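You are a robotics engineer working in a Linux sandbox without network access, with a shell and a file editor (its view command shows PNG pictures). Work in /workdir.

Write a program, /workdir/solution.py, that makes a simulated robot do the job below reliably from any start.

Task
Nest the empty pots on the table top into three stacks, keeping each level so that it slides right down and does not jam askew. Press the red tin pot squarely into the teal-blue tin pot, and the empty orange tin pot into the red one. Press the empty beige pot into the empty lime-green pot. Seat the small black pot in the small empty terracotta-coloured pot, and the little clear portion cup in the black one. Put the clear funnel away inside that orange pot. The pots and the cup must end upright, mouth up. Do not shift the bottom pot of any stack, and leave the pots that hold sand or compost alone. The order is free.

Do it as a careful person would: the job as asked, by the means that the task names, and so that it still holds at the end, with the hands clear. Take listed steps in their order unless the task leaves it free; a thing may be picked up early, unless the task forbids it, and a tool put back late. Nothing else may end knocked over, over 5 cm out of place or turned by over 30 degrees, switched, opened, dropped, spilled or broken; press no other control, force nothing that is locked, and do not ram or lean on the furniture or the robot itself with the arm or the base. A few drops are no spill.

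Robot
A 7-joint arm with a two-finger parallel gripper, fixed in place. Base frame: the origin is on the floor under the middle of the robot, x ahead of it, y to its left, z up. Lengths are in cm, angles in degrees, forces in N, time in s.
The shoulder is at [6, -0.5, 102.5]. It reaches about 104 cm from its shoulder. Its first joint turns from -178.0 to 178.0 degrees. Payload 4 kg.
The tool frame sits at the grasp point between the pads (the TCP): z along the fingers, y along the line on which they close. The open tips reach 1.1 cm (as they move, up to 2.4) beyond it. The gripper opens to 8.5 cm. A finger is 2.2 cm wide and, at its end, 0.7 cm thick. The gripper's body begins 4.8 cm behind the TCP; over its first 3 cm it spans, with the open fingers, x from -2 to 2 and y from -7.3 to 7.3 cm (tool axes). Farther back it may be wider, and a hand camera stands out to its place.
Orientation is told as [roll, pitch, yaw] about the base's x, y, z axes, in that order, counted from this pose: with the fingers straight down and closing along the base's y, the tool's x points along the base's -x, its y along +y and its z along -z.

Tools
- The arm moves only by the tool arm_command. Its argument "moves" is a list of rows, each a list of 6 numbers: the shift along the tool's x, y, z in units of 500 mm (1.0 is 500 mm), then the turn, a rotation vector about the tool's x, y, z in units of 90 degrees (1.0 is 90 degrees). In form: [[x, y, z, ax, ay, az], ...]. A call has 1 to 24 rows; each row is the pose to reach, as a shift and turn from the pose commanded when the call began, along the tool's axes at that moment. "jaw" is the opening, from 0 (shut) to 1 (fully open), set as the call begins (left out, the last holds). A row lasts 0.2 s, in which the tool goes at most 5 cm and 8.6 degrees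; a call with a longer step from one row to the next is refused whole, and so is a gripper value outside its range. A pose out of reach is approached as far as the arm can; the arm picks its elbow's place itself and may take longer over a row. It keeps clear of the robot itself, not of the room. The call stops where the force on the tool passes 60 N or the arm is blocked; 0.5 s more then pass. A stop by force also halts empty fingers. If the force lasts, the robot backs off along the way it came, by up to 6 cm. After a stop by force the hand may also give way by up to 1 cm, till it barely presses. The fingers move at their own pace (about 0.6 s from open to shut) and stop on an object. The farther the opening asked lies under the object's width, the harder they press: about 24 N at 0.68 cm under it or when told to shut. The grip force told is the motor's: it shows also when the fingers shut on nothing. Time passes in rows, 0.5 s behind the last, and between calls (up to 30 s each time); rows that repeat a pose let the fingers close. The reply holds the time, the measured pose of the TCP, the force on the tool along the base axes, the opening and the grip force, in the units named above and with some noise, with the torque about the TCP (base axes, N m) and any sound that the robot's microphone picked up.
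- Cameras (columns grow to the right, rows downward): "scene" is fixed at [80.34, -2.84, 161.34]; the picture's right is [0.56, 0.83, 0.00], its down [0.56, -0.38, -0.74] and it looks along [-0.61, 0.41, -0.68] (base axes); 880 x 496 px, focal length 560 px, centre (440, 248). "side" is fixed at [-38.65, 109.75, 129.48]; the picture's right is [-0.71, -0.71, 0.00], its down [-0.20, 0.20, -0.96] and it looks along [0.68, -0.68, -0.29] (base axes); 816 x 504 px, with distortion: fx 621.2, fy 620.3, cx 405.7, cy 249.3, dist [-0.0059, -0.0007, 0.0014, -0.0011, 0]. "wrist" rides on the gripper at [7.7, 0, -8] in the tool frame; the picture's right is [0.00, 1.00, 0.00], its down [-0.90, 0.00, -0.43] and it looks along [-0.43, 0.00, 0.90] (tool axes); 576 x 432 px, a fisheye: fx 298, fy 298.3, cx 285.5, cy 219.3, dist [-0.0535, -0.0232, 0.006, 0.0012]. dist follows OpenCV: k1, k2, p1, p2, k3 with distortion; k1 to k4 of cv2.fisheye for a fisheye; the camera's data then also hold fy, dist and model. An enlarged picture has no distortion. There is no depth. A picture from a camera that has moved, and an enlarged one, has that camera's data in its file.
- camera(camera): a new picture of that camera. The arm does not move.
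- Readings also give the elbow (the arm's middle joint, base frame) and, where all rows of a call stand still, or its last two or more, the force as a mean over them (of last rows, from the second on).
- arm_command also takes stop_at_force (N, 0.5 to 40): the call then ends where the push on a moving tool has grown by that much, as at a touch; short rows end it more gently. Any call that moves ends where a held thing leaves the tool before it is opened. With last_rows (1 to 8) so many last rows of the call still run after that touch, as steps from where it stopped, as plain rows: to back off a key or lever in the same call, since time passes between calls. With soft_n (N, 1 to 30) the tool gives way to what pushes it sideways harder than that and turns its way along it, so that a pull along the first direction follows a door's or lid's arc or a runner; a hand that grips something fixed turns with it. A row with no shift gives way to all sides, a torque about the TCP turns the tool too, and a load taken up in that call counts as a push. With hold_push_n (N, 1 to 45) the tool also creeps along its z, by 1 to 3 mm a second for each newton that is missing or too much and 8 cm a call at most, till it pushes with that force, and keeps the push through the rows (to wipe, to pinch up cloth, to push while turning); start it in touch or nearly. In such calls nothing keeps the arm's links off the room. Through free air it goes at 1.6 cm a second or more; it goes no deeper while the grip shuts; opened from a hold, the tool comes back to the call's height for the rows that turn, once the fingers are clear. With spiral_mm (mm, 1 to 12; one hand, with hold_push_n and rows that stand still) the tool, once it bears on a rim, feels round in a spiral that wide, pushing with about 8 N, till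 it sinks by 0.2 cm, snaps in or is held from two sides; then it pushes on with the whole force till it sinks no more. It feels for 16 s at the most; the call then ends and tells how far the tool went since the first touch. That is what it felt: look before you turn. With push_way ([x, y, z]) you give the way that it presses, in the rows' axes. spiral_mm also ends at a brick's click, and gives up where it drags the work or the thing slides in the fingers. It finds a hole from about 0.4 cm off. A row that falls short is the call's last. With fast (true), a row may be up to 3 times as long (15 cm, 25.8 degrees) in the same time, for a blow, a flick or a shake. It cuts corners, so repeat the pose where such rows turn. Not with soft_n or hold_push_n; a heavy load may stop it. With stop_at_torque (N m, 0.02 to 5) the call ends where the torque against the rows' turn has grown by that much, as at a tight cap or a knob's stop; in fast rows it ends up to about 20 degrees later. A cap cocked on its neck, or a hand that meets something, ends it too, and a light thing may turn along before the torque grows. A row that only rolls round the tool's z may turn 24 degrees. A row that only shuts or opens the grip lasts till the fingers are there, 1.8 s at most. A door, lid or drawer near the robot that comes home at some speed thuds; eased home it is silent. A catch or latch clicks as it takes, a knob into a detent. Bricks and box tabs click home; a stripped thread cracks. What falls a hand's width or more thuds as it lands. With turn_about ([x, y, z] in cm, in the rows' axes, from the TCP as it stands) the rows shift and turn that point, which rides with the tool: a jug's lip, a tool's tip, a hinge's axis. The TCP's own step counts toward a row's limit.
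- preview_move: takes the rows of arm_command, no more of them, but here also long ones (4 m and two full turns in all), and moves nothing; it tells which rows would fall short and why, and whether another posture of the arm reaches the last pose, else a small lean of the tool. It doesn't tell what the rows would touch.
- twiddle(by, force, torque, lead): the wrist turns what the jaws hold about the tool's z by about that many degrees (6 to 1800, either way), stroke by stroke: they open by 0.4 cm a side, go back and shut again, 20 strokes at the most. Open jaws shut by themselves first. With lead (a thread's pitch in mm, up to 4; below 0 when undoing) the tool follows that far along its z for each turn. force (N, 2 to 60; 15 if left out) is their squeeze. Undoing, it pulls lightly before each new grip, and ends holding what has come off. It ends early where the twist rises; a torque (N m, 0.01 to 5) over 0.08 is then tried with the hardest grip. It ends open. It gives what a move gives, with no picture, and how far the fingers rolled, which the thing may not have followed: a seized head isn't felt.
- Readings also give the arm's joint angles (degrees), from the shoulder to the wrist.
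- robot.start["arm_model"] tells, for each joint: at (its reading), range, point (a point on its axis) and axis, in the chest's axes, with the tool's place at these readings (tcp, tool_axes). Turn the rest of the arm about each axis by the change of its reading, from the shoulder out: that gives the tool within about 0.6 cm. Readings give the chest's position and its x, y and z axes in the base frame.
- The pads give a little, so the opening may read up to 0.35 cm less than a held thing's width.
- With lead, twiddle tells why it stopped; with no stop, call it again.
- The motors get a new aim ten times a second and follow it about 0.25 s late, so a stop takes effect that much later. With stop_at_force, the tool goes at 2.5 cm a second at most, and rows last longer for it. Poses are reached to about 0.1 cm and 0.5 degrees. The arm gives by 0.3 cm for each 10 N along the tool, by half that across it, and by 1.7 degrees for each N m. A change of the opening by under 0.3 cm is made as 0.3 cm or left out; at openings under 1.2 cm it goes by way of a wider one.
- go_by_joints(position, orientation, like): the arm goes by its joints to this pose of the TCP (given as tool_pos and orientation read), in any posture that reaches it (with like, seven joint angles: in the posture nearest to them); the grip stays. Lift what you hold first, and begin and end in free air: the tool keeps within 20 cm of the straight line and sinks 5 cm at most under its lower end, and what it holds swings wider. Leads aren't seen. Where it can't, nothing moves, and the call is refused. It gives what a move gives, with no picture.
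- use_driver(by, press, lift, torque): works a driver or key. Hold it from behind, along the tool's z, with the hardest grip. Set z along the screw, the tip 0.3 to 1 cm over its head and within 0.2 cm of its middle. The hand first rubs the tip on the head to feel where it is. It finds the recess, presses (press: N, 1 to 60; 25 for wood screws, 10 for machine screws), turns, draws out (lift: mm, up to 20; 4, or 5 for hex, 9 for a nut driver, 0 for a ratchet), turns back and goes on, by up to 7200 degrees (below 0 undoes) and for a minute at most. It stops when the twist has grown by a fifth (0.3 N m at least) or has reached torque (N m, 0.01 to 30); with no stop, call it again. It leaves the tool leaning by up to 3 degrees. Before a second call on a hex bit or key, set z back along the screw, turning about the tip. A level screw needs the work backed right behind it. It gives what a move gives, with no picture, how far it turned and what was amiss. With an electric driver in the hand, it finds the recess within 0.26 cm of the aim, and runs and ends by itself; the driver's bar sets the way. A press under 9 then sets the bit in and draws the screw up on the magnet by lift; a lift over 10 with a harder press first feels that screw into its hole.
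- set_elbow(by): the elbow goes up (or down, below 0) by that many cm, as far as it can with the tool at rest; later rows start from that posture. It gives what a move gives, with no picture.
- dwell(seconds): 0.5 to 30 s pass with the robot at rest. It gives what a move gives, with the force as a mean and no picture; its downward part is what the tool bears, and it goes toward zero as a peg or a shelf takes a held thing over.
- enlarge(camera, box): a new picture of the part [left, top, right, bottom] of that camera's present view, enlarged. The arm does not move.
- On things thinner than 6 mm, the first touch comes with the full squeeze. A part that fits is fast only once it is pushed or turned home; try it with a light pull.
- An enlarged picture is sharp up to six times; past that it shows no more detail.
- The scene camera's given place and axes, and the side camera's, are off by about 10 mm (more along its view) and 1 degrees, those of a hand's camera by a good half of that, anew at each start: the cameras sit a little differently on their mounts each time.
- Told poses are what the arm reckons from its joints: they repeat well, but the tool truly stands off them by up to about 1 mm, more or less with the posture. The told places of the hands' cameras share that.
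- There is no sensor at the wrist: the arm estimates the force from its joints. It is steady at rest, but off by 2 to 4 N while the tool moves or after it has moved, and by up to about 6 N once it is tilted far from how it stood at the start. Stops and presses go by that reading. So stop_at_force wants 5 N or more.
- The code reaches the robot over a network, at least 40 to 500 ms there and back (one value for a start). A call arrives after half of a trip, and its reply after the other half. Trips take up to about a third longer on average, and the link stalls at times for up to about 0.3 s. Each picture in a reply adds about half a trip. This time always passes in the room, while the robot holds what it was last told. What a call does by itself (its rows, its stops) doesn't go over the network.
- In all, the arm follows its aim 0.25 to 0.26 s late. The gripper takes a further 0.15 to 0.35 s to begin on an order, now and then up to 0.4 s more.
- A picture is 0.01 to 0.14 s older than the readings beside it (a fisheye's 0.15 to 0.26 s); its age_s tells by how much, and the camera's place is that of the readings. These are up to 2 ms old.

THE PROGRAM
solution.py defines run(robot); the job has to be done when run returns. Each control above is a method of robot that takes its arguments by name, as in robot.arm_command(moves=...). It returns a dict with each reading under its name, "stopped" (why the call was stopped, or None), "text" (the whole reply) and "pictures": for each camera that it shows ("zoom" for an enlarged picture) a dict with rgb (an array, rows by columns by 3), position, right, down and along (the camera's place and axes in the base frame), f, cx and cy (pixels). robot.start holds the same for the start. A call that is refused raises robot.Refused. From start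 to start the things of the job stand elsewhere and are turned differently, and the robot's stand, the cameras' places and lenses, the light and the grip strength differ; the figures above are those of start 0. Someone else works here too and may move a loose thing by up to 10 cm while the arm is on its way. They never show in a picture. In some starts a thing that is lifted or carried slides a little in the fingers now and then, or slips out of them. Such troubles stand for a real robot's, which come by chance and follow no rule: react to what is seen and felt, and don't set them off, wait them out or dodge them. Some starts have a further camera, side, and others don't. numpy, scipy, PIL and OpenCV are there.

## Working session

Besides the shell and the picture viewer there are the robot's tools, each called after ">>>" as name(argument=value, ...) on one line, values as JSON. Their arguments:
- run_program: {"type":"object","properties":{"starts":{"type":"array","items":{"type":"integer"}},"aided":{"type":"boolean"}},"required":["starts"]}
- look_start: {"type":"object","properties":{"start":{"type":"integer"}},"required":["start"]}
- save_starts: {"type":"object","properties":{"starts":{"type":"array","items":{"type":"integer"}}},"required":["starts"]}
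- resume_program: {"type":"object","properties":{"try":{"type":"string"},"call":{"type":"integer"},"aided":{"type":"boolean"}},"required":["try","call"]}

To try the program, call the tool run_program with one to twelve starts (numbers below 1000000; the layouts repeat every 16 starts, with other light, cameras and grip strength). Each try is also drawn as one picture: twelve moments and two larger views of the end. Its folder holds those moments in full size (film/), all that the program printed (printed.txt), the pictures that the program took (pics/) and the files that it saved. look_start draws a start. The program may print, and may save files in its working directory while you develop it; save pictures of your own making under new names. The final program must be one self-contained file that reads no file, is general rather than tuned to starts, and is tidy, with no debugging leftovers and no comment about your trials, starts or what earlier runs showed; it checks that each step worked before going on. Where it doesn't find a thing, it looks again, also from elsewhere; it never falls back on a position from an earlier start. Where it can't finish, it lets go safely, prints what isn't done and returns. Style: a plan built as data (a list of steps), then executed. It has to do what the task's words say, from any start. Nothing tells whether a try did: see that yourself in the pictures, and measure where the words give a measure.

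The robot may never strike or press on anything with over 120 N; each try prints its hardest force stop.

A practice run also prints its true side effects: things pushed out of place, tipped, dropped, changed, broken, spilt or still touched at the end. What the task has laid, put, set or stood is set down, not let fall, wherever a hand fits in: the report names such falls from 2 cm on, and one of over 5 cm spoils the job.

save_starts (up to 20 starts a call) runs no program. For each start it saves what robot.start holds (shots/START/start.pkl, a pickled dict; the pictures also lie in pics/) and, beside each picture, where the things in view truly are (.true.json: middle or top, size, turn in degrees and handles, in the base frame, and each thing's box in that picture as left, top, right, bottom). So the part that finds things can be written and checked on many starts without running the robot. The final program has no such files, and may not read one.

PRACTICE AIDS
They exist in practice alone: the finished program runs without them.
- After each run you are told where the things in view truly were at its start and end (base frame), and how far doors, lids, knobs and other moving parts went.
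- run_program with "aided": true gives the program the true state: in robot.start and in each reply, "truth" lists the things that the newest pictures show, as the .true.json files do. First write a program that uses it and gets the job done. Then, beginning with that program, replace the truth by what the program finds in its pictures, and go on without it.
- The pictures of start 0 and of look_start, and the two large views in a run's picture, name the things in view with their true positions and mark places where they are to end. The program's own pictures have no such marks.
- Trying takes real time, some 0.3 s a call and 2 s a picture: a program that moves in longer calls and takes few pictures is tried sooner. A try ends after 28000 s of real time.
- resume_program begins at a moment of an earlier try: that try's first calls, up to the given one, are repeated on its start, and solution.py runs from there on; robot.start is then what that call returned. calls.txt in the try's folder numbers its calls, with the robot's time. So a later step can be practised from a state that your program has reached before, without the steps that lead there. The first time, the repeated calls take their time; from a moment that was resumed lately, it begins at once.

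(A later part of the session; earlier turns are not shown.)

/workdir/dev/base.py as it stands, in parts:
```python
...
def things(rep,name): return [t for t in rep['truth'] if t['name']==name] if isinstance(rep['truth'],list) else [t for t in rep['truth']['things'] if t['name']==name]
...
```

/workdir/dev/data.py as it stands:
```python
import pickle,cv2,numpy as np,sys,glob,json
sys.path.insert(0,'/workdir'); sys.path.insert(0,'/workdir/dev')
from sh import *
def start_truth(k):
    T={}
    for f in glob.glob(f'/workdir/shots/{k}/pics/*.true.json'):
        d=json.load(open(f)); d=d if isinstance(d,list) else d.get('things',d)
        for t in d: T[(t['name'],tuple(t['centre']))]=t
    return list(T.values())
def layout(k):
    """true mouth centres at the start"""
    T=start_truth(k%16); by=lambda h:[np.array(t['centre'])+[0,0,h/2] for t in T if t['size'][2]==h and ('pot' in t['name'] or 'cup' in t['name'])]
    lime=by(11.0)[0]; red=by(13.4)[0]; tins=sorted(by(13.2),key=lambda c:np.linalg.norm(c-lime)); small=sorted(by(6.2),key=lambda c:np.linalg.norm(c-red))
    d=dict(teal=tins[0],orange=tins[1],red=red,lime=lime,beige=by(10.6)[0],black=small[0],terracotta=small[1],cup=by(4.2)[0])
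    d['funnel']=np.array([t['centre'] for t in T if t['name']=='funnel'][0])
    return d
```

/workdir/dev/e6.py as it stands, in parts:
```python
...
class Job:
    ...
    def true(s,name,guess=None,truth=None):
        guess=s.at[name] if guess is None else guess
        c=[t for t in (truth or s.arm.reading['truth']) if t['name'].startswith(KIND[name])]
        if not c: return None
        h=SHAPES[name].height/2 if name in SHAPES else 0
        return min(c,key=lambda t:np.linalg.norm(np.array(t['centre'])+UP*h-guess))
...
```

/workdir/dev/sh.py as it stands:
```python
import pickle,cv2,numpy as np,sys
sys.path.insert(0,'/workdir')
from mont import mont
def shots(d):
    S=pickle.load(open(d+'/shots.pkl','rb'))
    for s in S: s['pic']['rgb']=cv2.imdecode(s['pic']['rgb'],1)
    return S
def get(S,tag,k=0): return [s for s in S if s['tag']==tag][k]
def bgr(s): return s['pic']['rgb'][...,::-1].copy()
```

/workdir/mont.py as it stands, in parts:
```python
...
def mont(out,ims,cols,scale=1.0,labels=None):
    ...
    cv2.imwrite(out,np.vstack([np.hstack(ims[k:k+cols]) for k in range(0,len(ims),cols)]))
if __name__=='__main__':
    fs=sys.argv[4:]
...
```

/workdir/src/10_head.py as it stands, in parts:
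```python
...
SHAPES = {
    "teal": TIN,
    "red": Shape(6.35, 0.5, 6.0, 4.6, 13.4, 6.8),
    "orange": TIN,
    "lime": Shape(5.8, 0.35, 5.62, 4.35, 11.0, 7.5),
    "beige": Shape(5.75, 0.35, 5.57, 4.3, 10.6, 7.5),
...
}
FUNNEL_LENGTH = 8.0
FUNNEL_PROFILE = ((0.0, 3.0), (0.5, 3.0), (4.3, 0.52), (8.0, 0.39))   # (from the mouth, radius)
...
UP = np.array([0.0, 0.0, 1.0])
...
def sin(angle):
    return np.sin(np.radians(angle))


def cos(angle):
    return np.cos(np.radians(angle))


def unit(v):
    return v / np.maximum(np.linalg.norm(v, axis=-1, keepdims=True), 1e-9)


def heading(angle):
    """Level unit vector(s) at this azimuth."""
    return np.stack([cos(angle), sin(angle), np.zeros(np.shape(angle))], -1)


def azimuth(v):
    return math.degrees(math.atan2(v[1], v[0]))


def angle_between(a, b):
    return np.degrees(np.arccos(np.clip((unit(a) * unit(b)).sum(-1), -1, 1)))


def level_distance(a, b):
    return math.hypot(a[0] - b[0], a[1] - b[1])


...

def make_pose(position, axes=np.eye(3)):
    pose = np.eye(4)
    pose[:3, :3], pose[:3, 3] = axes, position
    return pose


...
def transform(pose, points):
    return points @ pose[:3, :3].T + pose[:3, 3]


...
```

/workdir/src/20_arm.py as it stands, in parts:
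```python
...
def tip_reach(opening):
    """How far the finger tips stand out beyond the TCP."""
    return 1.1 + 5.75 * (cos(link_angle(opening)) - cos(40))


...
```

View /workdir/v/a.png

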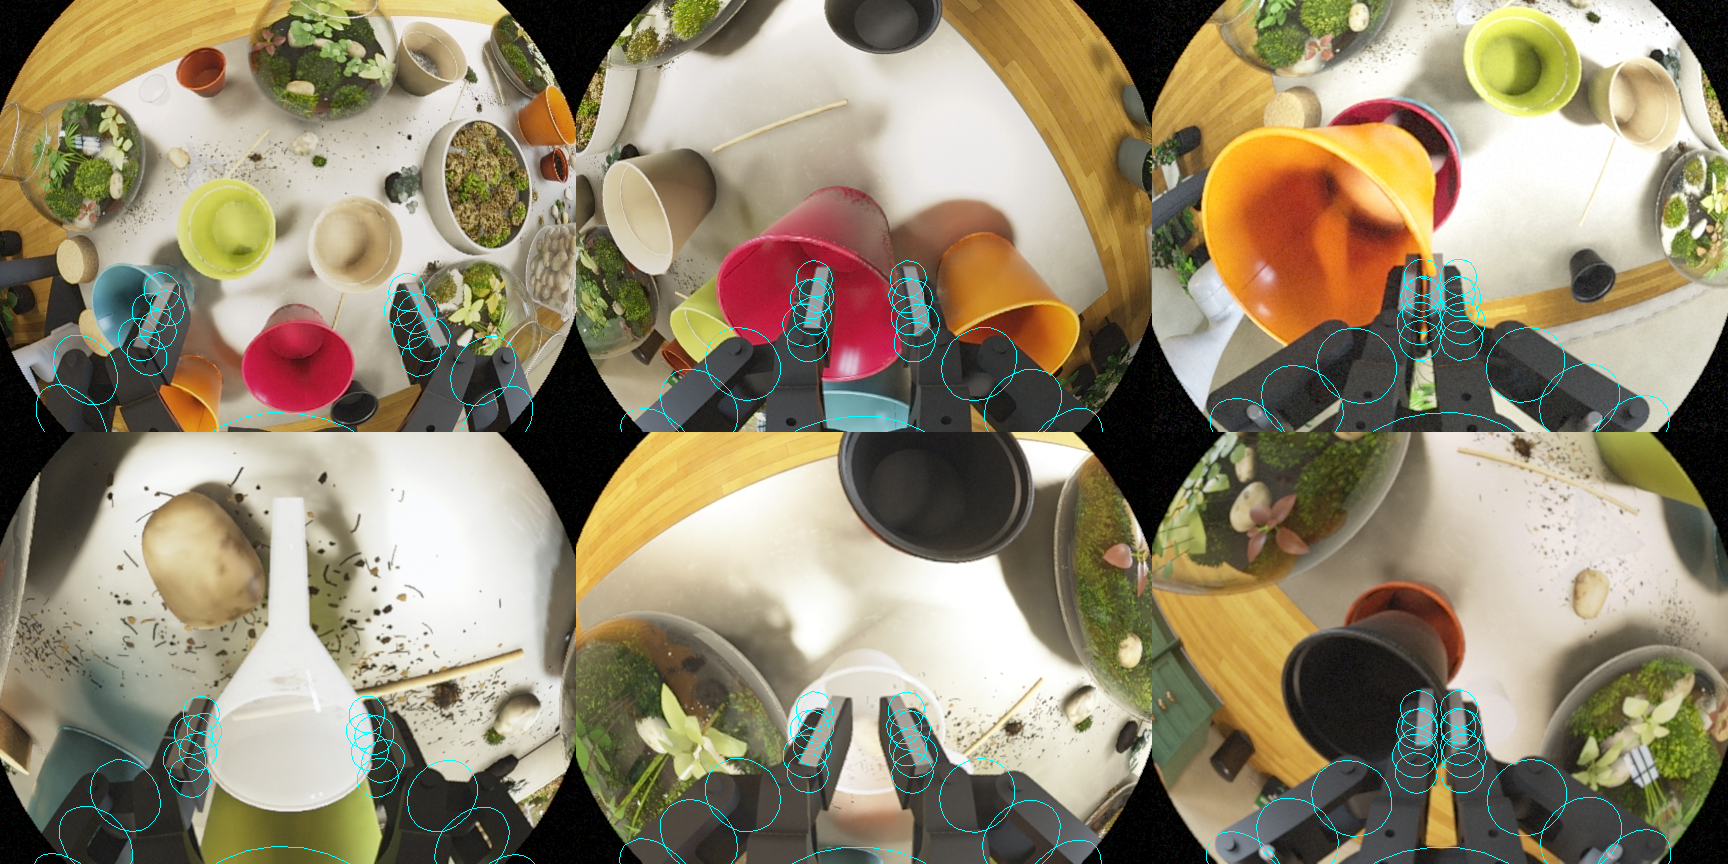

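```bash
cd /workdir; cat > src/30_vision.py <<'E'
# ------------------------------------------------------------------ pictures

def hand_hulls(opening):
    """Corner points, in the tool frame, of the parts of the hand that hide things."""
    half, tip = opening / 2, tip_reach(opening)
    finger = [(half - 0.2, tip + 0.2), (half + 1.6, tip + 0.2), (half - 0.2, tip - 4.5),
              (half + 1.6, tip - 4.5)]
    linkage = [(half - 0.2, tip - 3.6), (half + 3.2, tip - 3.8), (7.3, -6.0), (0.3, -6.8)]
    parts = [(1.25, finger), (1.9, linkage), (3.0, [(0, -6.2), (4.5, -6.2), (0, -7), (4.5, -7)])]
    return [np.array([(x, side * y, z) for x in (-width, width) for y, z in corners])
            for width, corners in parts for side in (-1, 1)]


def sample(image, uv):
    """The image's values at these pixels; zero outside it."""
    flat = uv.reshape(-1, 2).astype(np.float32)
    padded = np.pad(flat, ((0, -len(flat) % 512), (0, 0))).reshape(-1, 512, 2)
    values = cv2.remap(image, padded, None, cv2.INTER_LINEAR)
    return values.reshape((-1,) + image.shape[2:])[:len(flat)].reshape(uv.shape[:-1] + image.shape[2:])


def edge_field(image):
    """Colour edges as (strength squared, and that times the cosine and sine of twice their normal)."""
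    gx, gy = (cv2.Sobel(image, cv2.CV_32F, *order) / 8 for order in ((1, 0), (0, 1)))
    return np.dstack([(gx * gx + gy * gy).sum(2), (gx * gx - gy * gy).sum(2), (2 * gx * gy).sum(2)])


class View:
    """A picture with its camera."""

    def __init__(self, picture):
        u, _, vt = np.linalg.svd(np.array([picture[k] for k in ("right", "down", "along")], float).T)
        self.told = self.pose = make_pose(picture["position"], u @ vt)
        self.focal = np.array([picture["f"], picture.get("fy", picture["f"])])
        self.centre = np.array([picture["cx"], picture["cy"]])
        self.fisheye = picture["dist"] if picture.get("model") == "fisheye" else None
        rgb = picture["rgb"].astype(np.float32) / 255
        self.lab = cv2.cvtColor(rgb, cv2.COLOR_RGB2Lab)
        self.hsv = cv2.cvtColor(cv2.blur(rgb, (3, 3)), cv2.COLOR_RGB2HSV)
        self.clear = np.pad(np.ones(np.array(rgb.shape[:2]) - 6, np.float32), 3)
        if self.fisheye is not None:
            rows, columns = np.indices(rgb.shape[:2])
            self.clear *= np.hypot(columns - self.centre[0], rows - self.centre[1]) < self.focal[0]
        self._edges = {}

    @property
    def eye(self):
        return self.pose[:3, 3]

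    def project(self, points, camera=None):
        camera = self.pose if camera is None else camera
        q = (points - camera[:3, 3]) @ camera[:3, :3]
        if self.fisheye is None:
            return q[..., :2] / np.maximum(q[..., 2:], 0.1) * self.focal + self.centre
        r = np.maximum(np.hypot(q[..., 0], q[..., 1]), 1e-9)
        angle = np.minimum(np.arctan2(r, q[..., 2]), 1.4)
        bent = angle * np.polyval([*self.fisheye[::-1], 1], angle ** 2)
        return q[..., :2] * (bent / r)[..., None] * self.focal + self.centre

    def hide(self, points):
        """Leave out the part of the picture that a body with these corner points covers."""
        pixels = np.clip(self.project(points), -5000, 5000).astype(np.int32)
        hull = cv2.convexHull(pixels)
        cv2.fillConvexPoly(self.clear, hull, 0)
        cv2.polylines(self.clear, [hull], True, 0, 7)

    def pixels_per_cm(self, point):
        return self.focal[0] / np.linalg.norm(point - self.eye)

    def coloured(self, name):
        """1 where the picture has this thing's colour."""
        hue, saturation, value = COLOURS[name]
        h, s, v = cv2.split(self.hsv)
        return (((h - hue[0]) % 360 <= hue[1] - hue[0]) & (s >= saturation[0]) & (s <= saturation[1])
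                & (v >= value[0]) & (v <= value[1])).astype(np.float32)

    def edges(self, uv, normals, blur):
        """The colour's slope across and along lines with these normals."""
        blur = max(0.7, round(2 * blur) / 2)
        if blur not in self._edges:
            self._edges[blur] = edge_field(cv2.GaussianBlur(self.lab, None, blur)) * blur
        field = sample(self._edges[blur], uv)
        nx, ny = normals[..., 0], normals[..., 1]
        turned_part = field[..., 1] * (nx * nx - ny * ny) + field[..., 2] * 2 * nx * ny
        return (np.sqrt(np.maximum(field[..., 0] + sign * turned_part, 0) / 2) for sign in (1, -1))


# ------------------------------------------------- finding things on a level

class Plan:
    """A square of the table, drawn from straight above."""

    def __init__(self, middle, half, cell):
        self.cell = cell
        steps = np.arange(-half, half + cell / 2, cell)
        self.xy = np.dstack(np.meshgrid(middle[0] + steps, middle[1] + steps))

    def layer(self, view, height, name, faint):
        """At this height: how well each cell is seen, the way of its edges, and its colour."""
        points = np.dstack([self.xy, np.full(self.xy.shape[:2], height)])
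        uv = view.project(points).astype(np.float32)
        rays = view.eye - points
        steep = np.maximum(rays[..., 2], 0) ** 2 / (rays ** 2).sum(2)
        seen = cv2.erode(cv2.remap(view.clear, uv, None, cv2.INTER_NEAREST), None) * steep
        blur = max(0.6, 0.35 * self.cell * view.focal[0] / max(view.eye[2] - height, 5))
        field = edge_field(cv2.remap(cv2.GaussianBlur(view.lab, None, blur), uv, None, cv2.INTER_LINEAR))
        way = field[..., 1:] / (field[..., :1] + faint ** 2)
        colour = cv2.remap(view.coloured(name), uv, None, cv2.INTER_LINEAR)
        return (np.dstack([np.ones_like(colour), way, colour]) * seen[..., None]).astype(np.float32)

    def rings(self, views, name, radius, height, spread=0.3):
        """For each cell, from 0 to 1: how much it looks like the middle of this thing's rim."""
        seen, way_cos, way_sin, colour = cv2.split(sum(self.layer(v, height, name, 2.0) for v in views))
        reach = math.ceil((radius + 2 * spread) / self.cell)
        y, x = np.mgrid[-reach:reach + 1, -reach:reach + 1] * self.cell
        r, angle = np.hypot(x, y), 2 * np.arctan2(y, x)
        ring, disc = np.exp(-0.5 * ((r - radius) / spread) ** 2), r < 0.85 * radius

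        def mean(image, kernel, signs=1):
            return cv2.filter2D(image, -1, kernel * signs / kernel.sum(), borderType=cv2.BORDER_CONSTANT)

        edge = mean(way_cos, ring, np.cos(angle)) + mean(way_sin, ring, np.sin(angle))
        return np.maximum(edge, 0) / (mean(seen, ring) + 0.15) * mean(colour, disc) / (mean(seen, disc) + 0.05)

    def peaks(self, scores, apart, least, count=4):
        """The best cells as (score, row, column), this far apart."""
        scores, found = scores.copy(), []
        while len(found) < count and scores.max() > least:
            row, column = np.unravel_index(scores.argmax(), scores.shape)
            found.append((float(scores[row, column]), row, column))
            cv2.circle(scores, (int(column), int(row)), int(apart / self.cell), 0, -1)
        return found


# --------------------------------------------------------- fitting outlines

@dataclass
class Outline:
    """Points of a body that show as edges, in its own frame; a thin band has two edges."""
    points: np.ndarray
    outward: np.ndarray     # across the edge, square to the line of sight
    tangents: np.ndarray
    half_width: np.ndarray
    weights: np.ndarray     # of the outer and the inner edge

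    def __add__(self, other):
        return Outline(*(np.concatenate([getattr(self, k), getattr(other, k)]) for k in vars(self)))


def band_outline(eye, radius, height, width, weights, count=72):
    """A round bead of this width, given by the circle through its middle."""
    angles = np.arange(count) * 360 / count
    points, tangents = heading(angles) * radius + UP * height, heading(angles + 90)
    outward = unit(np.cross(points - eye, tangents)) * math.copysign(1, eye[2] - height)
    return Outline(points, outward, tangents, np.full(count, width / 2), np.ones((count, 2)) * weights)


def side_outline(eye, low, high, count):
    """The two sides of a cone between the circles low and high, each (height, radius)."""
    slope = (high[1] - low[1]) / (high[0] - low[0])
    grazing = (low[1] + slope * (eye[2] - low[0])) / max(math.hypot(eye[0], eye[1]), 1e-6)
    count = count if abs(grazing) < 0.95 else 0
    turn = math.degrees(math.acos(np.clip(grazing, -1, 1)))
    out = heading(azimuth(eye) + np.repeat([turn, -turn], count))
    t = np.tile((np.arange(count) + 0.5) / max(count, 1), 2)[:, None]
    return Outline(out * (low[1] + t * (high[1] - low[1])) + UP * (low[0] + t * (high[0] - low[0])),
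                   unit(out - slope * UP), unit(UP + slope * out), np.zeros(2 * count),
                   np.full((2 * count, 2), 0.5))


def outline(name, eye):
    """What a camera at this point of the body's frame sees of its edges."""
    if name == "funnel":
        mouth, shoulder, neck, tip = FUNNEL_PROFILE
        return (band_outline(eye, mouth[1] - 0.1, 0.1, 0.2, 0.5, 36)
                + side_outline(eye, shoulder, neck, 10) + side_outline(eye, neck, tip, 8)
                + band_outline(eye, tip[1], tip[0], 0.0, 0.5, 6))
    shape = SHAPES[name]
    rim = band_outline(eye, shape.radius - shape.rim / 2, -shape.rim / 2, shape.rim, 0.5)
    if name != "cup":
        wall = unit(rim.points * [1, 1, 0]) * cos(shape.taper) - UP * sin(shape.taper)
        far = ((rim.points - eye) * wall).sum(1, keepdims=True) > 0
        rim.weights = np.where(far, (0.8, 0.2), (0.3, 0.7))
    return rim


class Trace:
    """A body's outline in a view, for one pose or for many that lie near each other."""

    def __init__(self, view, name, poses, blur):
        poses = np.asarray(poses).reshape(-1, 4, 4)
        middle = poses[len(poses) // 2]
        self.view, self.line = view, outline(name, transform(np.linalg.inv(middle), view.eye))
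        self.blur = blur * view.pixels_per_cm(middle[:3, 3])

        def pixels(offset):
            return view.project((self.line.points + offset) @ poses[:, :3, :3].transpose(0, 2, 1)
                                + poses[:, None, :3, 3])

        self.uv = pixels(0)
        way = unit(pixels(0.05 * self.line.tangents) - self.uv)
        outward = (pixels(0.05 * self.line.outward) - self.uv) / 0.05
        normals = way[..., ::-1] * [1, -1]
        scale = (normals * outward).sum(-1, keepdims=True)
        self.normals, self.scale = normals * np.sign(scale), np.abs(scale)
        self.visible = sample(view.clear, self.uv) > 0.99

    def response(self, shift, measure):
        """The measure of the edges under the outline, when this is moved outward by shift (cm)."""
        total = 0
        for sign, weights in zip((1, -1), self.line.weights.T):
            uv = self.uv + self.normals * self.scale * (shift + sign * self.line.half_width[:, None])
            total = total + weights * measure(*self.view.edges(uv, self.normals, self.blur))
        return total

    def support(self):
        """For each pose: the share of its visible outline that lies on edges."""
        agree = self.response(0, lambda across, along: (across - along) / (across + along + 1.0))
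        return (agree * self.visible).sum(1) / (self.visible.sum(1) + 8)

    def matches(self, reach):
        """The nearest edges within reach (cm): body points, pixels, normals (in cm) and weights."""
        shifts = np.linspace(-reach, reach, 25)
        strength = self.response(shifts[:, None, None],
                                 lambda across, along: np.sqrt(np.maximum(across - along, 0)))
        strength *= 1 - 0.3 * (shifts[:, None] / reach) ** 2
        best = np.clip(strength.argmax(0), 1, len(shifts) - 2)
        before, peak, after = (np.take_along_axis(strength, best[None] + k, 0)[0] for k in (-1, 0, 1))
        part = np.clip(0.5 * (after - before) / np.maximum(2 * peak - before - after, 1e-6), -1, 1)
        shift = shifts[best] + part * (shifts[1] - shifts[0])
        keep = self.visible[0] & (peak >= np.maximum(before, after))
        normals, scale = self.normals[0], self.scale[0]
        return (self.line.points[keep], (self.uv[0] + normals * scale * shift[:, None])[keep],
                (normals / scale)[keep], (peak / (peak + 1.5))[keep])


def nudged(pose, change):
    """The pose after a shift (cm) along the base's axes and a turn (degrees) about its origin."""
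    turn = Rotation.from_rotvec(change[3:], degrees=True).as_matrix()
    return make_pose(pose[:3, 3] + change[:3], turn @ pose[:3, :3])


def fit_outlines(sightings, model, spreads, reaches):
    """Fit parameters, expected within spreads of zero, to the edges of (view, name) sightings.

    model(parameters, view, name) gives the camera's pose and the body's.
    """
    values = np.zeros(len(spreads))
    for reach in reaches:
        found = []
        for view, name in sightings:
            view.pose, pose = model(values, view, name)
            found.append((view, name, *Trace(view, name, pose, reach / 10).matches(reach)))

        def errors(trial):
            parts = [0.03 * trial / spreads]
            for view, name, points, pixels, normals, weights in found:
                camera, pose = model(trial, view, name)
                misses = view.project(transform(pose, points), camera) - pixels
                parts.append(weights * (misses * normals).sum(1))
            return np.concatenate(parts)

        values = least_squares(errors, values, loss="cauchy", f_scale=reach / 6, x_scale=spreads,
                               max_nfev=12).x
    return values
E
python - <<'E'
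s=open('/workdir/src/10_head.py').read()
if 'COLOURS' not in s:
    s=s.replace('''FUNNEL_LENGTH = 8.0''','''COLOURS = {     # ranges of hue, saturation and value
    "teal": ((165, 208), (0.22, 1), (0.08, 1)),
    "red": ((-22, 2), (0.6, 1), (0.15, 1)),
    "orange": ((8, 42), (0.78, 1), (0.45, 1)),
    "lime": ((52, 80), (0.45, 1), (0.3, 1)),
    "beige": ((28, 54), (0.18, 0.66), (0.35, 1)),
    "terracotta": ((2, 24), (0.55, 1), (0.08, 0.75)),
    "black": ((0, 360), (0, 0.62), (0, 0.35)),
    "cup": ((0, 360), (0, 0.35), (0.35, 1)),
    "funnel": ((0, 360), (0, 0.35), (0.35, 1)),
    "terrarium": ((45, 125), (0.35, 1), (0.05, 0.9)),
}
FUNNEL_LENGTH = 8.0''')
    open('/workdir/src/10_head.py','w').write(s)
E
cat > dev/lib.py <<'E'
import glob,sys,time
sys.path.insert(0,'/workdir/dev')
from data import *
for _f in sorted(glob.glob('/workdir/src/*.py')): exec(compile(open(_f).read(),_f,'exec'))
np.set_printoptions(precision=2,suppress=True,linewidth=200)
def mkview(s,mount=np.eye(4)):
    v=View(s['pic']); v.pose=v.told@mount; v.rgb=s['pic']['rgb']; v.tag=s['tag']
    if s['cam']=='wrist':
        for h in hand_hulls(s['opening']): v.hide(transform(s['pose'],h))
    return v
def draw(v,items,zoom=1,gamma=1,mask=True):
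    im=(255*(v.rgb[...,::-1]/255.)**gamma).astype(np.uint8); im=cv2.resize(im,None,fx=zoom,fy=zoom,interpolation=cv2.INTER_CUBIC)
    if mask:
        c,_=cv2.findContours(cv2.resize(v.clear,None,fx=zoom,fy=zoom).astype(np.uint8),cv2.RETR_LIST,cv2.CHAIN_APPROX_NONE); cv2.drawContours(im,c,-1,(255,255,0),1)
    for name,pose in items:
        t=Trace(v,name,pose,.05)
        for sg,col in ((1,(255,0,255)),(-1,(0,160,0))):
            for p in (t.uv+t.normals*t.scale*sg*t.line.half_width[:,None])[0][t.visible[0]]:
                cv2.circle(im,tuple((((p+.5)*zoom-.5)*8).astype(int).tolist()),8,col,-1,cv2.LINE_AA,3)
    return im
E
cat > dev/t1.py <<'E'
from lib import *
ims=[]
for k in (0,1,6,15):
    S=shots(f'/workdir/runs/006_start{k}'); V=[mkview(s) for s in S if s['tag'].startswith('survey')]; L=layout(k)
    plan=Plan((L['teal']+L['lime']+L['red'])/3,60,.3); print('==',k)
    for n in list(SHAPES)+['terrarium']:
        t=time.time(); r,h=(SHAPES[n].radius-SHAPES[n].rim/2,SHAPES[n].height) if n in SHAPES else (11,5.5)
        m=plan.rings(V,n,r,85+h,.3 if n in SHAPES else .5)
        print(n,[(round(s,2),(plan.xy[i,j]-(L[n][:2] if n in L else 0)).round(1).tolist()) for s,i,j in plan.peaks(m,r,.02,3 if n in SHAPES else 6)],round(time.time()-t,2))
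    ims.append(draw(V[3],[(n,make_pose(L[n])) for n in SHAPES]))
mont('/workdir/v/a.png',ims,2,1)
E
cd dev; python t1.py
```

```text
== 0
teal [(0.63, [-0.0, 0.3]), (0.02, [-2.1, 6.0])] 0.38
red [(0.51, [-0.0, 0.3]), (0.03, [-5.7, -2.7])] 0.37
orange [(0.54, [0.7, 0.2]), (0.14, [34.6, 77.6]), (0.14, [-3.8, -21.7])] 0.36
lime [(0.62, [0.1, 0.3]), (0.09, [34.9, -3.6]), (0.09, [-3.8, 34.5])] 0.34
beige [(0.54, [0.5, 0.5]), (0.4, [-0.7, 34.4]), (0.19, [48.5, 14.9])] 0.33
terracotta [(0.66, [-0.4, 1.0]), (0.19, [75.2, 26.5]), (0.19, [61.1, 26.5])] 0.33
black [(0.43, [1.0, 0.2]), (0.2, [-48.5, -53.2]), (0.15, [-72.8, -32.2])] 0.34
cup [(0.31, [-0.8, 0.8]), (0.24, [14.8, -48.4]), (0.21, [62.8, -22.9])] 0.34
terrarium [(0.31, [3.7, 52.6]), (0.3, [30.4, 85.3]), (0.22, [66.1, 83.8]), (0.21, [72.7, 60.1]), (0.07, [35.5, 61.6]), (0.06, [52.0, -12.8])] 0.43
== 1
teal [(0.7, [-0.0, 0.0])] 0.25
red [(0.59, [-0.3, 0.2]), (0.03, [-5.4, -6.1])] 0.25
orange [(0.6, [0.1, 0.3]), (0.25, [38.5, 77.1]), (0.16, [-56.9, 18.9])] 0.43
lime [(0.62, [0.1, -0.3]), (0.08, [-3.5, 33.3]), (0.06, [36.7, 8.4])] 0.29
beige [(0.58, [0.2, -0.2]), (0.47, [-1.0, 32.8]), (0.17, [-27.1, -32.0])] 0.31
terracotta [(0.77, [0.3, -0.1]), (0.31, [70.2, 26.3]), (0.18, [58.5, 27.8])] 0.29
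black [(0.6, [-0.0, 0.0]), (0.18, [-51.6, -12.6]), (0.16, [-43.2, -21.0])] 0.3
cup [(0.38, [0.1, -0.1]), (0.19, [69.1, -61.3]), (0.18, [5.2, -37.3])] 0.29
terrarium [(0.31, [4.6, 45.2]), (0.3, [30.7, 77.3]), (0.26, [71.8, 52.7]), (0.2, [65.5, 75.5]), (0.07, [33.4, 54.2]), (0.06, [55.0, -19.9])] 0.33
== 6
teal [(0.63, [-0.0, 0.3]), (0.03, [3.0, -5.1])] 0.29
red [(0.61, [-0.3, -0.3]), (0.02, [-6.3, -6.0])] 0.28
orange [(0.63, [-0.0, 0.5]), (0.29, [-45.0, 17.0]), (0.27, [34.8, 81.8])] 0.29
lime [(0.59, [-0.0, -0.3]), (0.09, [-5.4, 32.1]), (0.06, [-33.0, -1.2])] 0.28
beige [(0.54, [-0.1, -0.1]), (0.44, [-1.3, 32.9]), (0.24, [-25.0, -33.1])] 0.28
terracotta [(0.71, [0.2, -0.0]), (0.34, [70.4, 27.0]), (0.28, [67.7, 24.6])] 0.24
black [(0.55, [-0.3, -0.1]), (0.21, [-34.5, -2.2]), (0.2, [-45.9, -29.5])] 0.28
cup [(0.34, [0.4, -0.1]), (0.23, [-26.0, -54.4]), (0.2, [-3.5, -57.4])] 0.28
terrarium [(0.32, [8.1, 42.0]), (0.28, [33.9, 74.4]), (0.23, [75.0, 49.2]), (0.16, [68.7, 71.7]), (0.07, [57.9, -23.4]), (0.07, [33.9, 49.5])] 0.33
== 15
teal [(0.65, [0.7, 0.3])] 0.36
red [(0.55, [0.3, 0.3]), (0.04, [-7.2, 0.0])] 0.36
orange [(0.52, [1.0, 0.2]), (0.11, [-13.7, -9.7]), (0.08, [-4.7, -11.5])] 0.36
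lime [(0.46, [-0.8, 0.5]), (0.09, [21.7, -25.3]), (0.06, [-20.0, 11.6])] 0.35
beige [(0.45, [21.1, 25.2]), (0.39, [-0.5, 0.9]), (0.23, [-41.9, -4.2])] 0.35
terracotta [(0.57, [-0.6, 0.7]), (0.12, [55.2, -17.3]), (0.06, [52.5, -20.3])] 0.35
black [(0.54, [0.8, 0.1]), (0.23, [-41.8, 10.6]), (0.15, [-61.3, -0.5])] 0.33
cup [(0.3, [0.0, 0.9]), (0.23, [4.8, -34.2]), (0.2, [-55.8, -44.7])] 0.25
terrarium [(0.28, [34.6, 34.3]), (0.22, [75.7, 39.4]), (0.2, [88.6, -8.3]), (0.18, [98.2, 13.6]), (0.07, [21.7, -49.7]), (0.05, [106.0, 57.7])] 0.35
```

View /workdir/v/a.png

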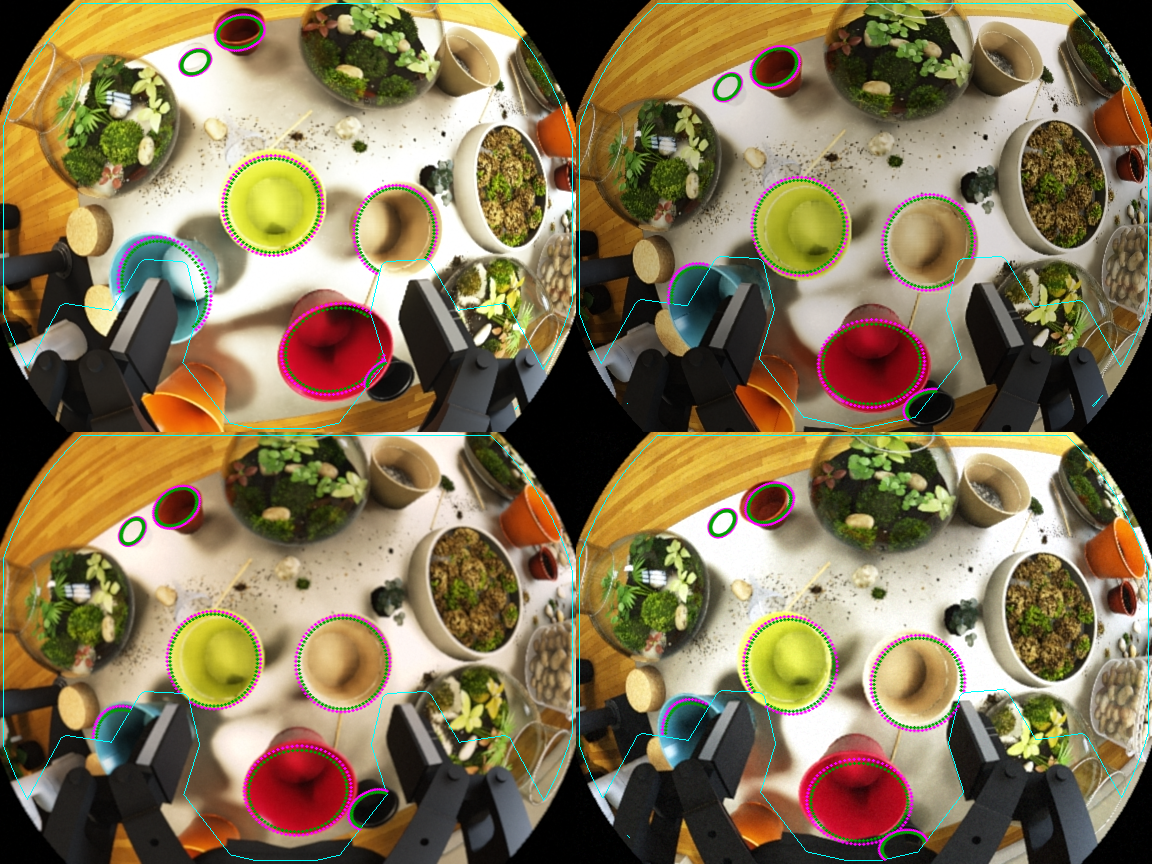

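```bash
cd /workdir/dev; cat > t2.py <<'E'
from lib import *
POTS=[n for n in SHAPES if n!='cup']
def calibrate(V,at,table):
    names=list(at)
    def mount(p): return nudged(np.eye(4),p[:6])
    cache={}
    def model(p,view,name):
        k=7+2*names.index(name)
        key=p[:6].tobytes()
        if key not in cache: cache.clear(); cache[key]=mount(p)
        return view.told@cache[key], make_pose((*(at[name][:2]+p[k:k+2]),table+p[6]+SHAPES[name].height))
    sightings=[(v,n) for v in V for n in names if Trace(v,n,make_pose(at[n]),.1).visible.mean()>.5 and angle_between(v.eye-at[n],UP)<45]
    p=fit_outlines(sightings,model,np.array([.5]*3+[.6]*3+[2]+[1]*2*len(names)),(1.6,1.0,.6,.35,.25))
    return mount(p),table+p[6],{n:model(p,V[0],n)[1][:3,3] for n in names},p,len(sightings)
if __name__=='__main__':
  ims=[]; M={}
  for k in (0,1,6,15):
    S=shots(f'/workdir/runs/006_start{k}'); V=[mkview(s) for s in S if s['tag'].startswith('survey')]; L=layout(k)
    rng=np.random.default_rng(k); t=time.time()
    at={n:L[n]+[*rng.normal(0,.4,2),.7] for n in POTS}
    m,table,at,p,c=calibrate(V,at,85.7); M[k]=m
    print(k,c,'mount',p[:6],'table',round(table,2),round(time.time()-t,1)); print('   ',{n:(at[n]-L[n])[:2].round(2).tolist() for n in at})
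    for v in V: v.pose=v.told@m
    ims.append(draw(V[3],[(n,make_pose(L[n])) for n in SHAPES],2,mask=False)[:700,100:1100])
  mont('/workdir/v/a.png',ims,2,1); pickle.dump(M,open('/workdir/v/mounts.pkl','wb'))
E
python t2.py
```

```text
0 23 mount [-0.21  0.54  1.82  0.39  0.34 -0.15] table 85.31 1.6
    {'teal': [0.1, 0.26], 'red': [-0.2, -0.02], 'orange': [-0.04, 0.08], 'lime': [-0.01, -0.11], 'beige': [-0.36, -0.02], 'terracotta': [0.06, -0.2], 'black': [-0.14, 0.04]}
1 25 mount [-0.24  0.54  0.52  1.07 -0.12 -0.04] table 85.37 1.2
    {'teal': [0.07, 0.17], 'red': [-0.01, -0.04], 'orange': [-0.13, 0.25], 'lime': [0.16, -0.1], 'beige': [-0.35, -0.14], 'terracotta': [0.16, -0.25], 'black': [-0.01, 0.17]}
6 24 mount [-0.2   0.93  0.07  0.97 -0.38  0.22] table 85.38 1.3
    {'teal': [0.04, 0.23], 'red': [-0.15, 0.09], 'orange': [-0.33, 0.28], 'lime': [-0.08, -0.16], 'beige': [-0.44, -0.17], 'terracotta': [-0.07, -0.13], 'black': [-0.29, 0.09]}
15 26 mount [ 0.17  0.68 -0.11 -0.06  0.78  0.6 ] table 85.25 1.4
    {'teal': [-0.1, 0.15], 'red': [-0.12, 0.41], 'orange': [-0.2, 0.27], 'lime': [-0.18, -0.07], 'beige': [-0.44, 0.09], 'terracotta': [-0.18, -0.09], 'black': [-0.09, 0.27]}
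```

View /workdir/v/a.png

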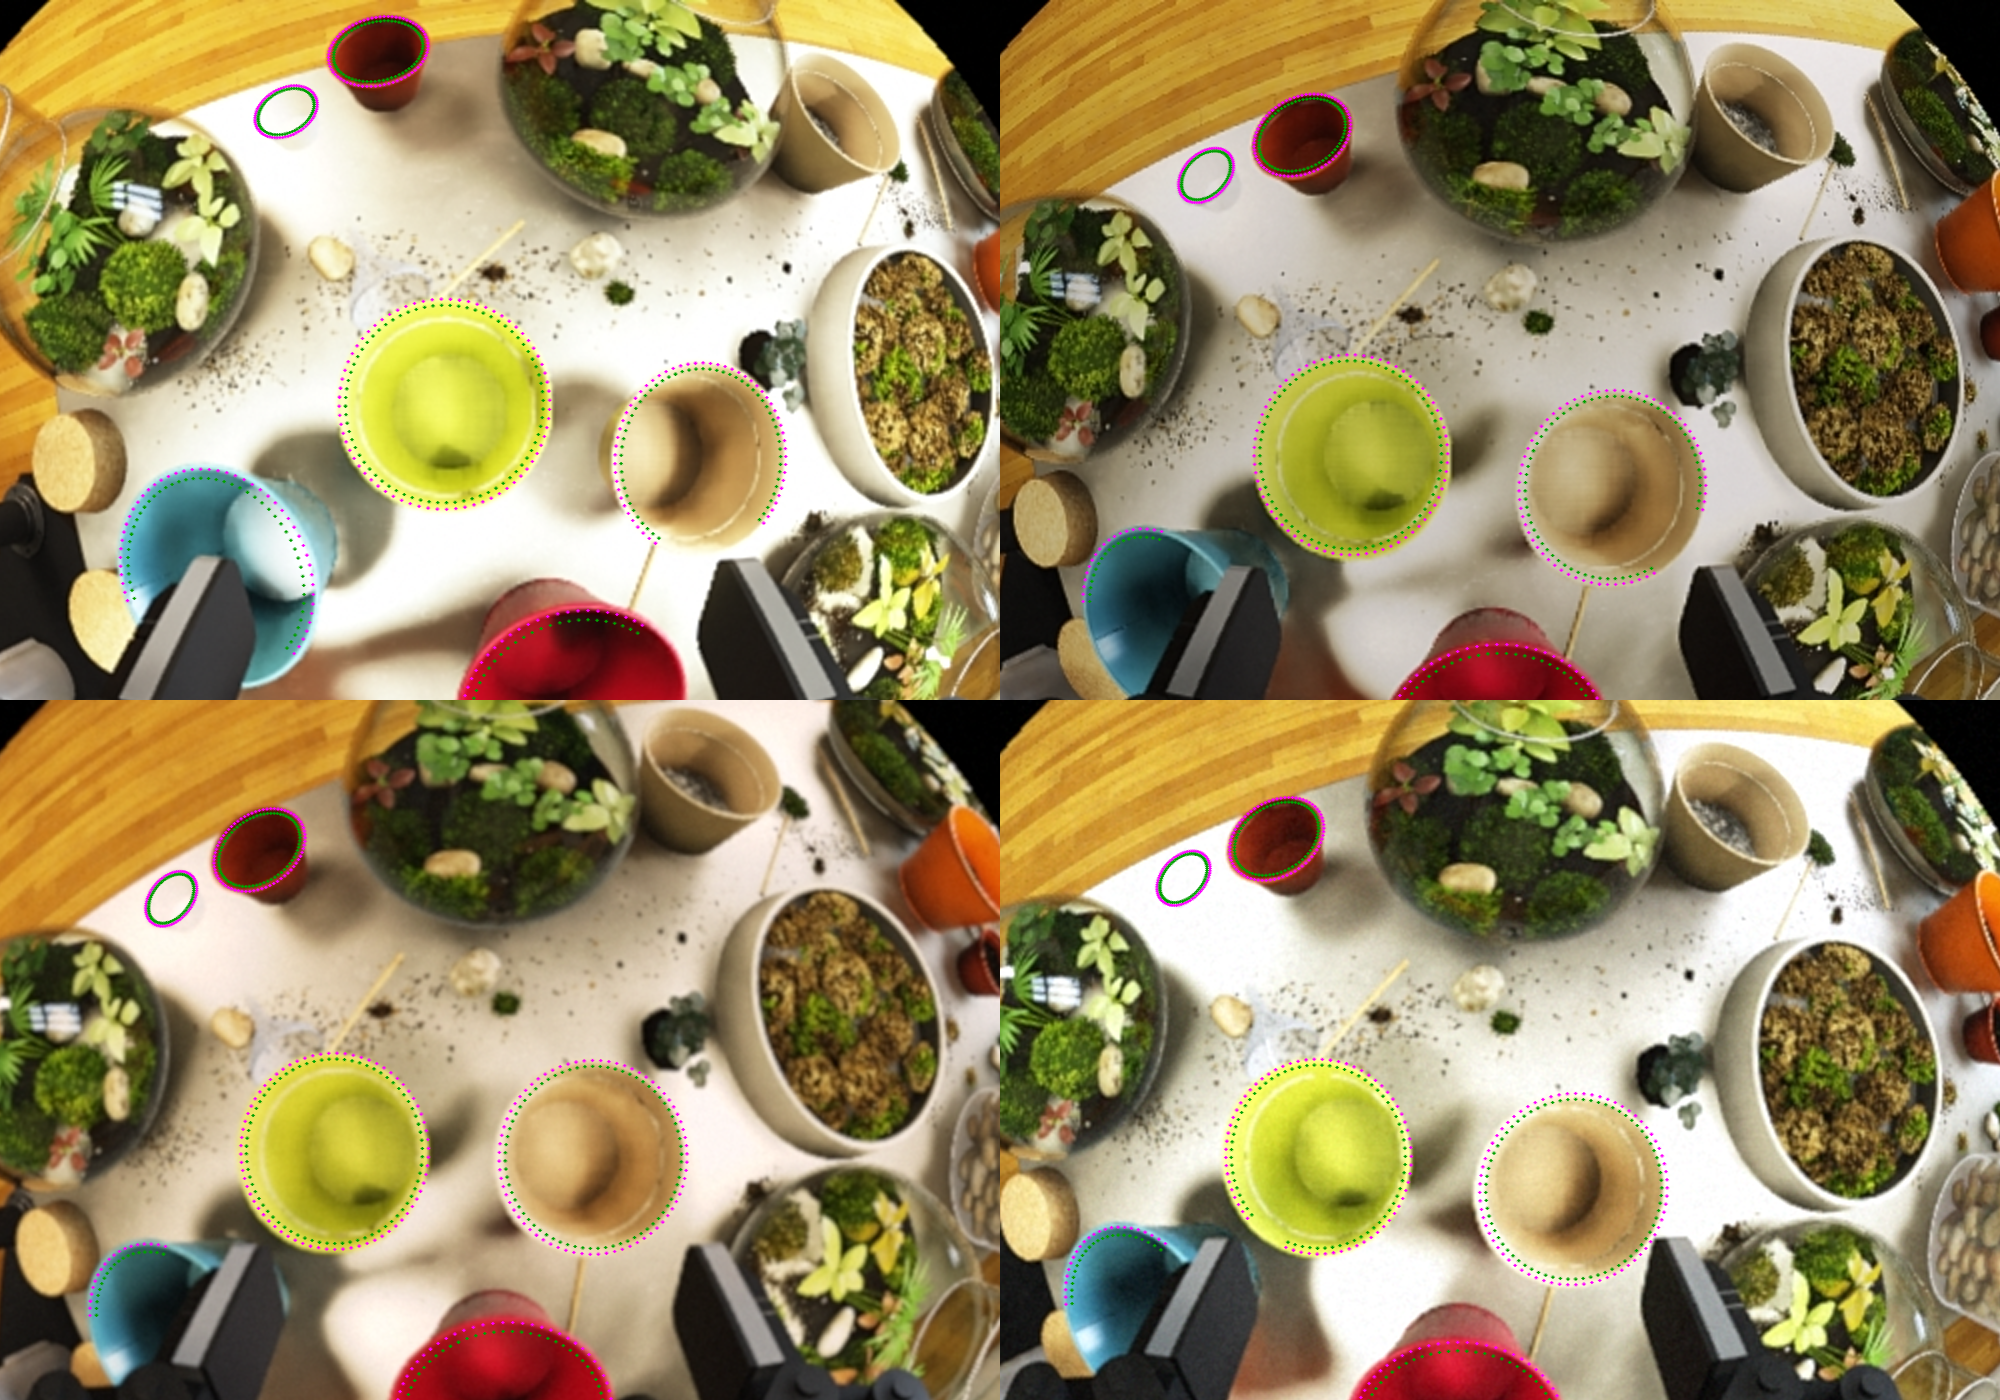

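```bash
cd /workdir/dev; cat > t3.py <<'E'
from lib import *
KIND={'tin plant pot':('teal','red','orange'),'fibre plant pot':('lime','beige'),'spare nursery pot':('black','terracotta'),'portion cup':('cup',)}
def true_things(s,v):
    """name -> mouth, for upright things, named by size and colour"""
    out={}
    for t in s['truth']:
        if t['name'] not in KIND: continue
        h=t['size'][2]; c=np.array(t['centre'])+UP*h/2
        if t['tilt']>0: continue
        n={13.4:'red',11.0:'lime',10.6:'beige',4.2:'cup'}.get(h)
        if n is None:
            L=s['L']; 
            if h==13.2: n='teal' if np.linalg.norm(c-L['teal'])<1.5 else 'orange'
            else: n='terracotta' if np.linalg.norm(c-L['terracotta'])<1.5 else 'black'
        out[n]=c
    for lo,hi in (('teal','red'),('red','orange'),('lime','beige'),('terracotta','black'),('cup','black')):
        if lo in out and hi in out and level_distance(out[lo],out[hi])<3: out[lo+'_']=out[lo]
    return {n:c for n,c in out.items() if n[-1]!='_' and n+'_' not in out}
def load_run(k,run='006'):
    S=shots(f'/workdir/runs/{run}_start{k}'); R=[]
    for s in S:
        s['L']=layout(k)
        if s['cam']=='wrist' and not s['zoom'] and s['tag'].split('_')[0].rstrip('0123456789') in ('survey','hover','straddle','left') and 'funnel' not in s['tag'] and 'spout' not in s['tag']:
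            v=mkview(s); v.true=true_things(s,v); R.append(v)
    return R
if __name__=='__main__':
  M={}; strips={n:[] for n in SHAPES}
  for k in (0,1,6,15):
    V=load_run(k)
    sight=[(v,n) for v in V for n,c in v.true.items() if Trace(v,n,make_pose(c),.1).visible.mean()>.45 and angle_between(v.eye-c,UP)<50]
    model=lambda p,v,n:(v.told@nudged(np.eye(4),p),make_pose(v.true[n]))
    p=fit_outlines(sight,model,np.array([.5]*3+[.6]*3),(1.6,1,.6,.35,.25)); M[k]=nudged(np.eye(4),p); print(k,len(sight),p)
    for v,n in sight:
        c=v.true[n]; v.pose=v.told@M[k]
        if np.linalg.norm(v.eye-c)<27:
            t=Trace(v,n,make_pose(c),.05); sh=np.linspace(-1,1,61)
            uv=t.uv[0][None]+(t.normals*t.scale)[0][None]*sh[:,None,None]
            im=sample(v.rgb[...,::-1].copy(),uv); im[:,~t.visible[0]]=128
            if n!='cup': im[:3,t.line.weights[:,0]>.5]=(0,255,0)
            im=cv2.resize(im,None,fx=3,fy=2,interpolation=cv2.INTER_LINEAR)
            for sg in (-1,1): im[int(61+sg*SHAPES[n].rim/2*60),::6]=(255,255,0)
            strips[n].append((np.linalg.norm(v.eye-c),im))
  pickle.dump(M,open('/workdir/v/mounts.pkl','wb'))
  ims=[]
  for n in SHAPES:
    s=[i for _,i in sorted(strips[n],key=lambda x:x[0])]; s=s[::max(1,len(s)//8)][:8]; ims+=s+[np.zeros_like(s[0])]*(8-len(s))
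  mont('/workdir/v/a.png',ims,8,1)
E
python t3.py
```

```text
0 52 [-0.18  0.26  1.95  0.1   0.34 -0.09]
1 48 [-0.32  0.14  0.7   0.67  0.07 -0.05]
6 52 [-0.03  0.2   0.12  0.17 -0.46  0.23]
15 52 [ 0.44  0.17 -0.15 -0.55  0.63  0.57]
```

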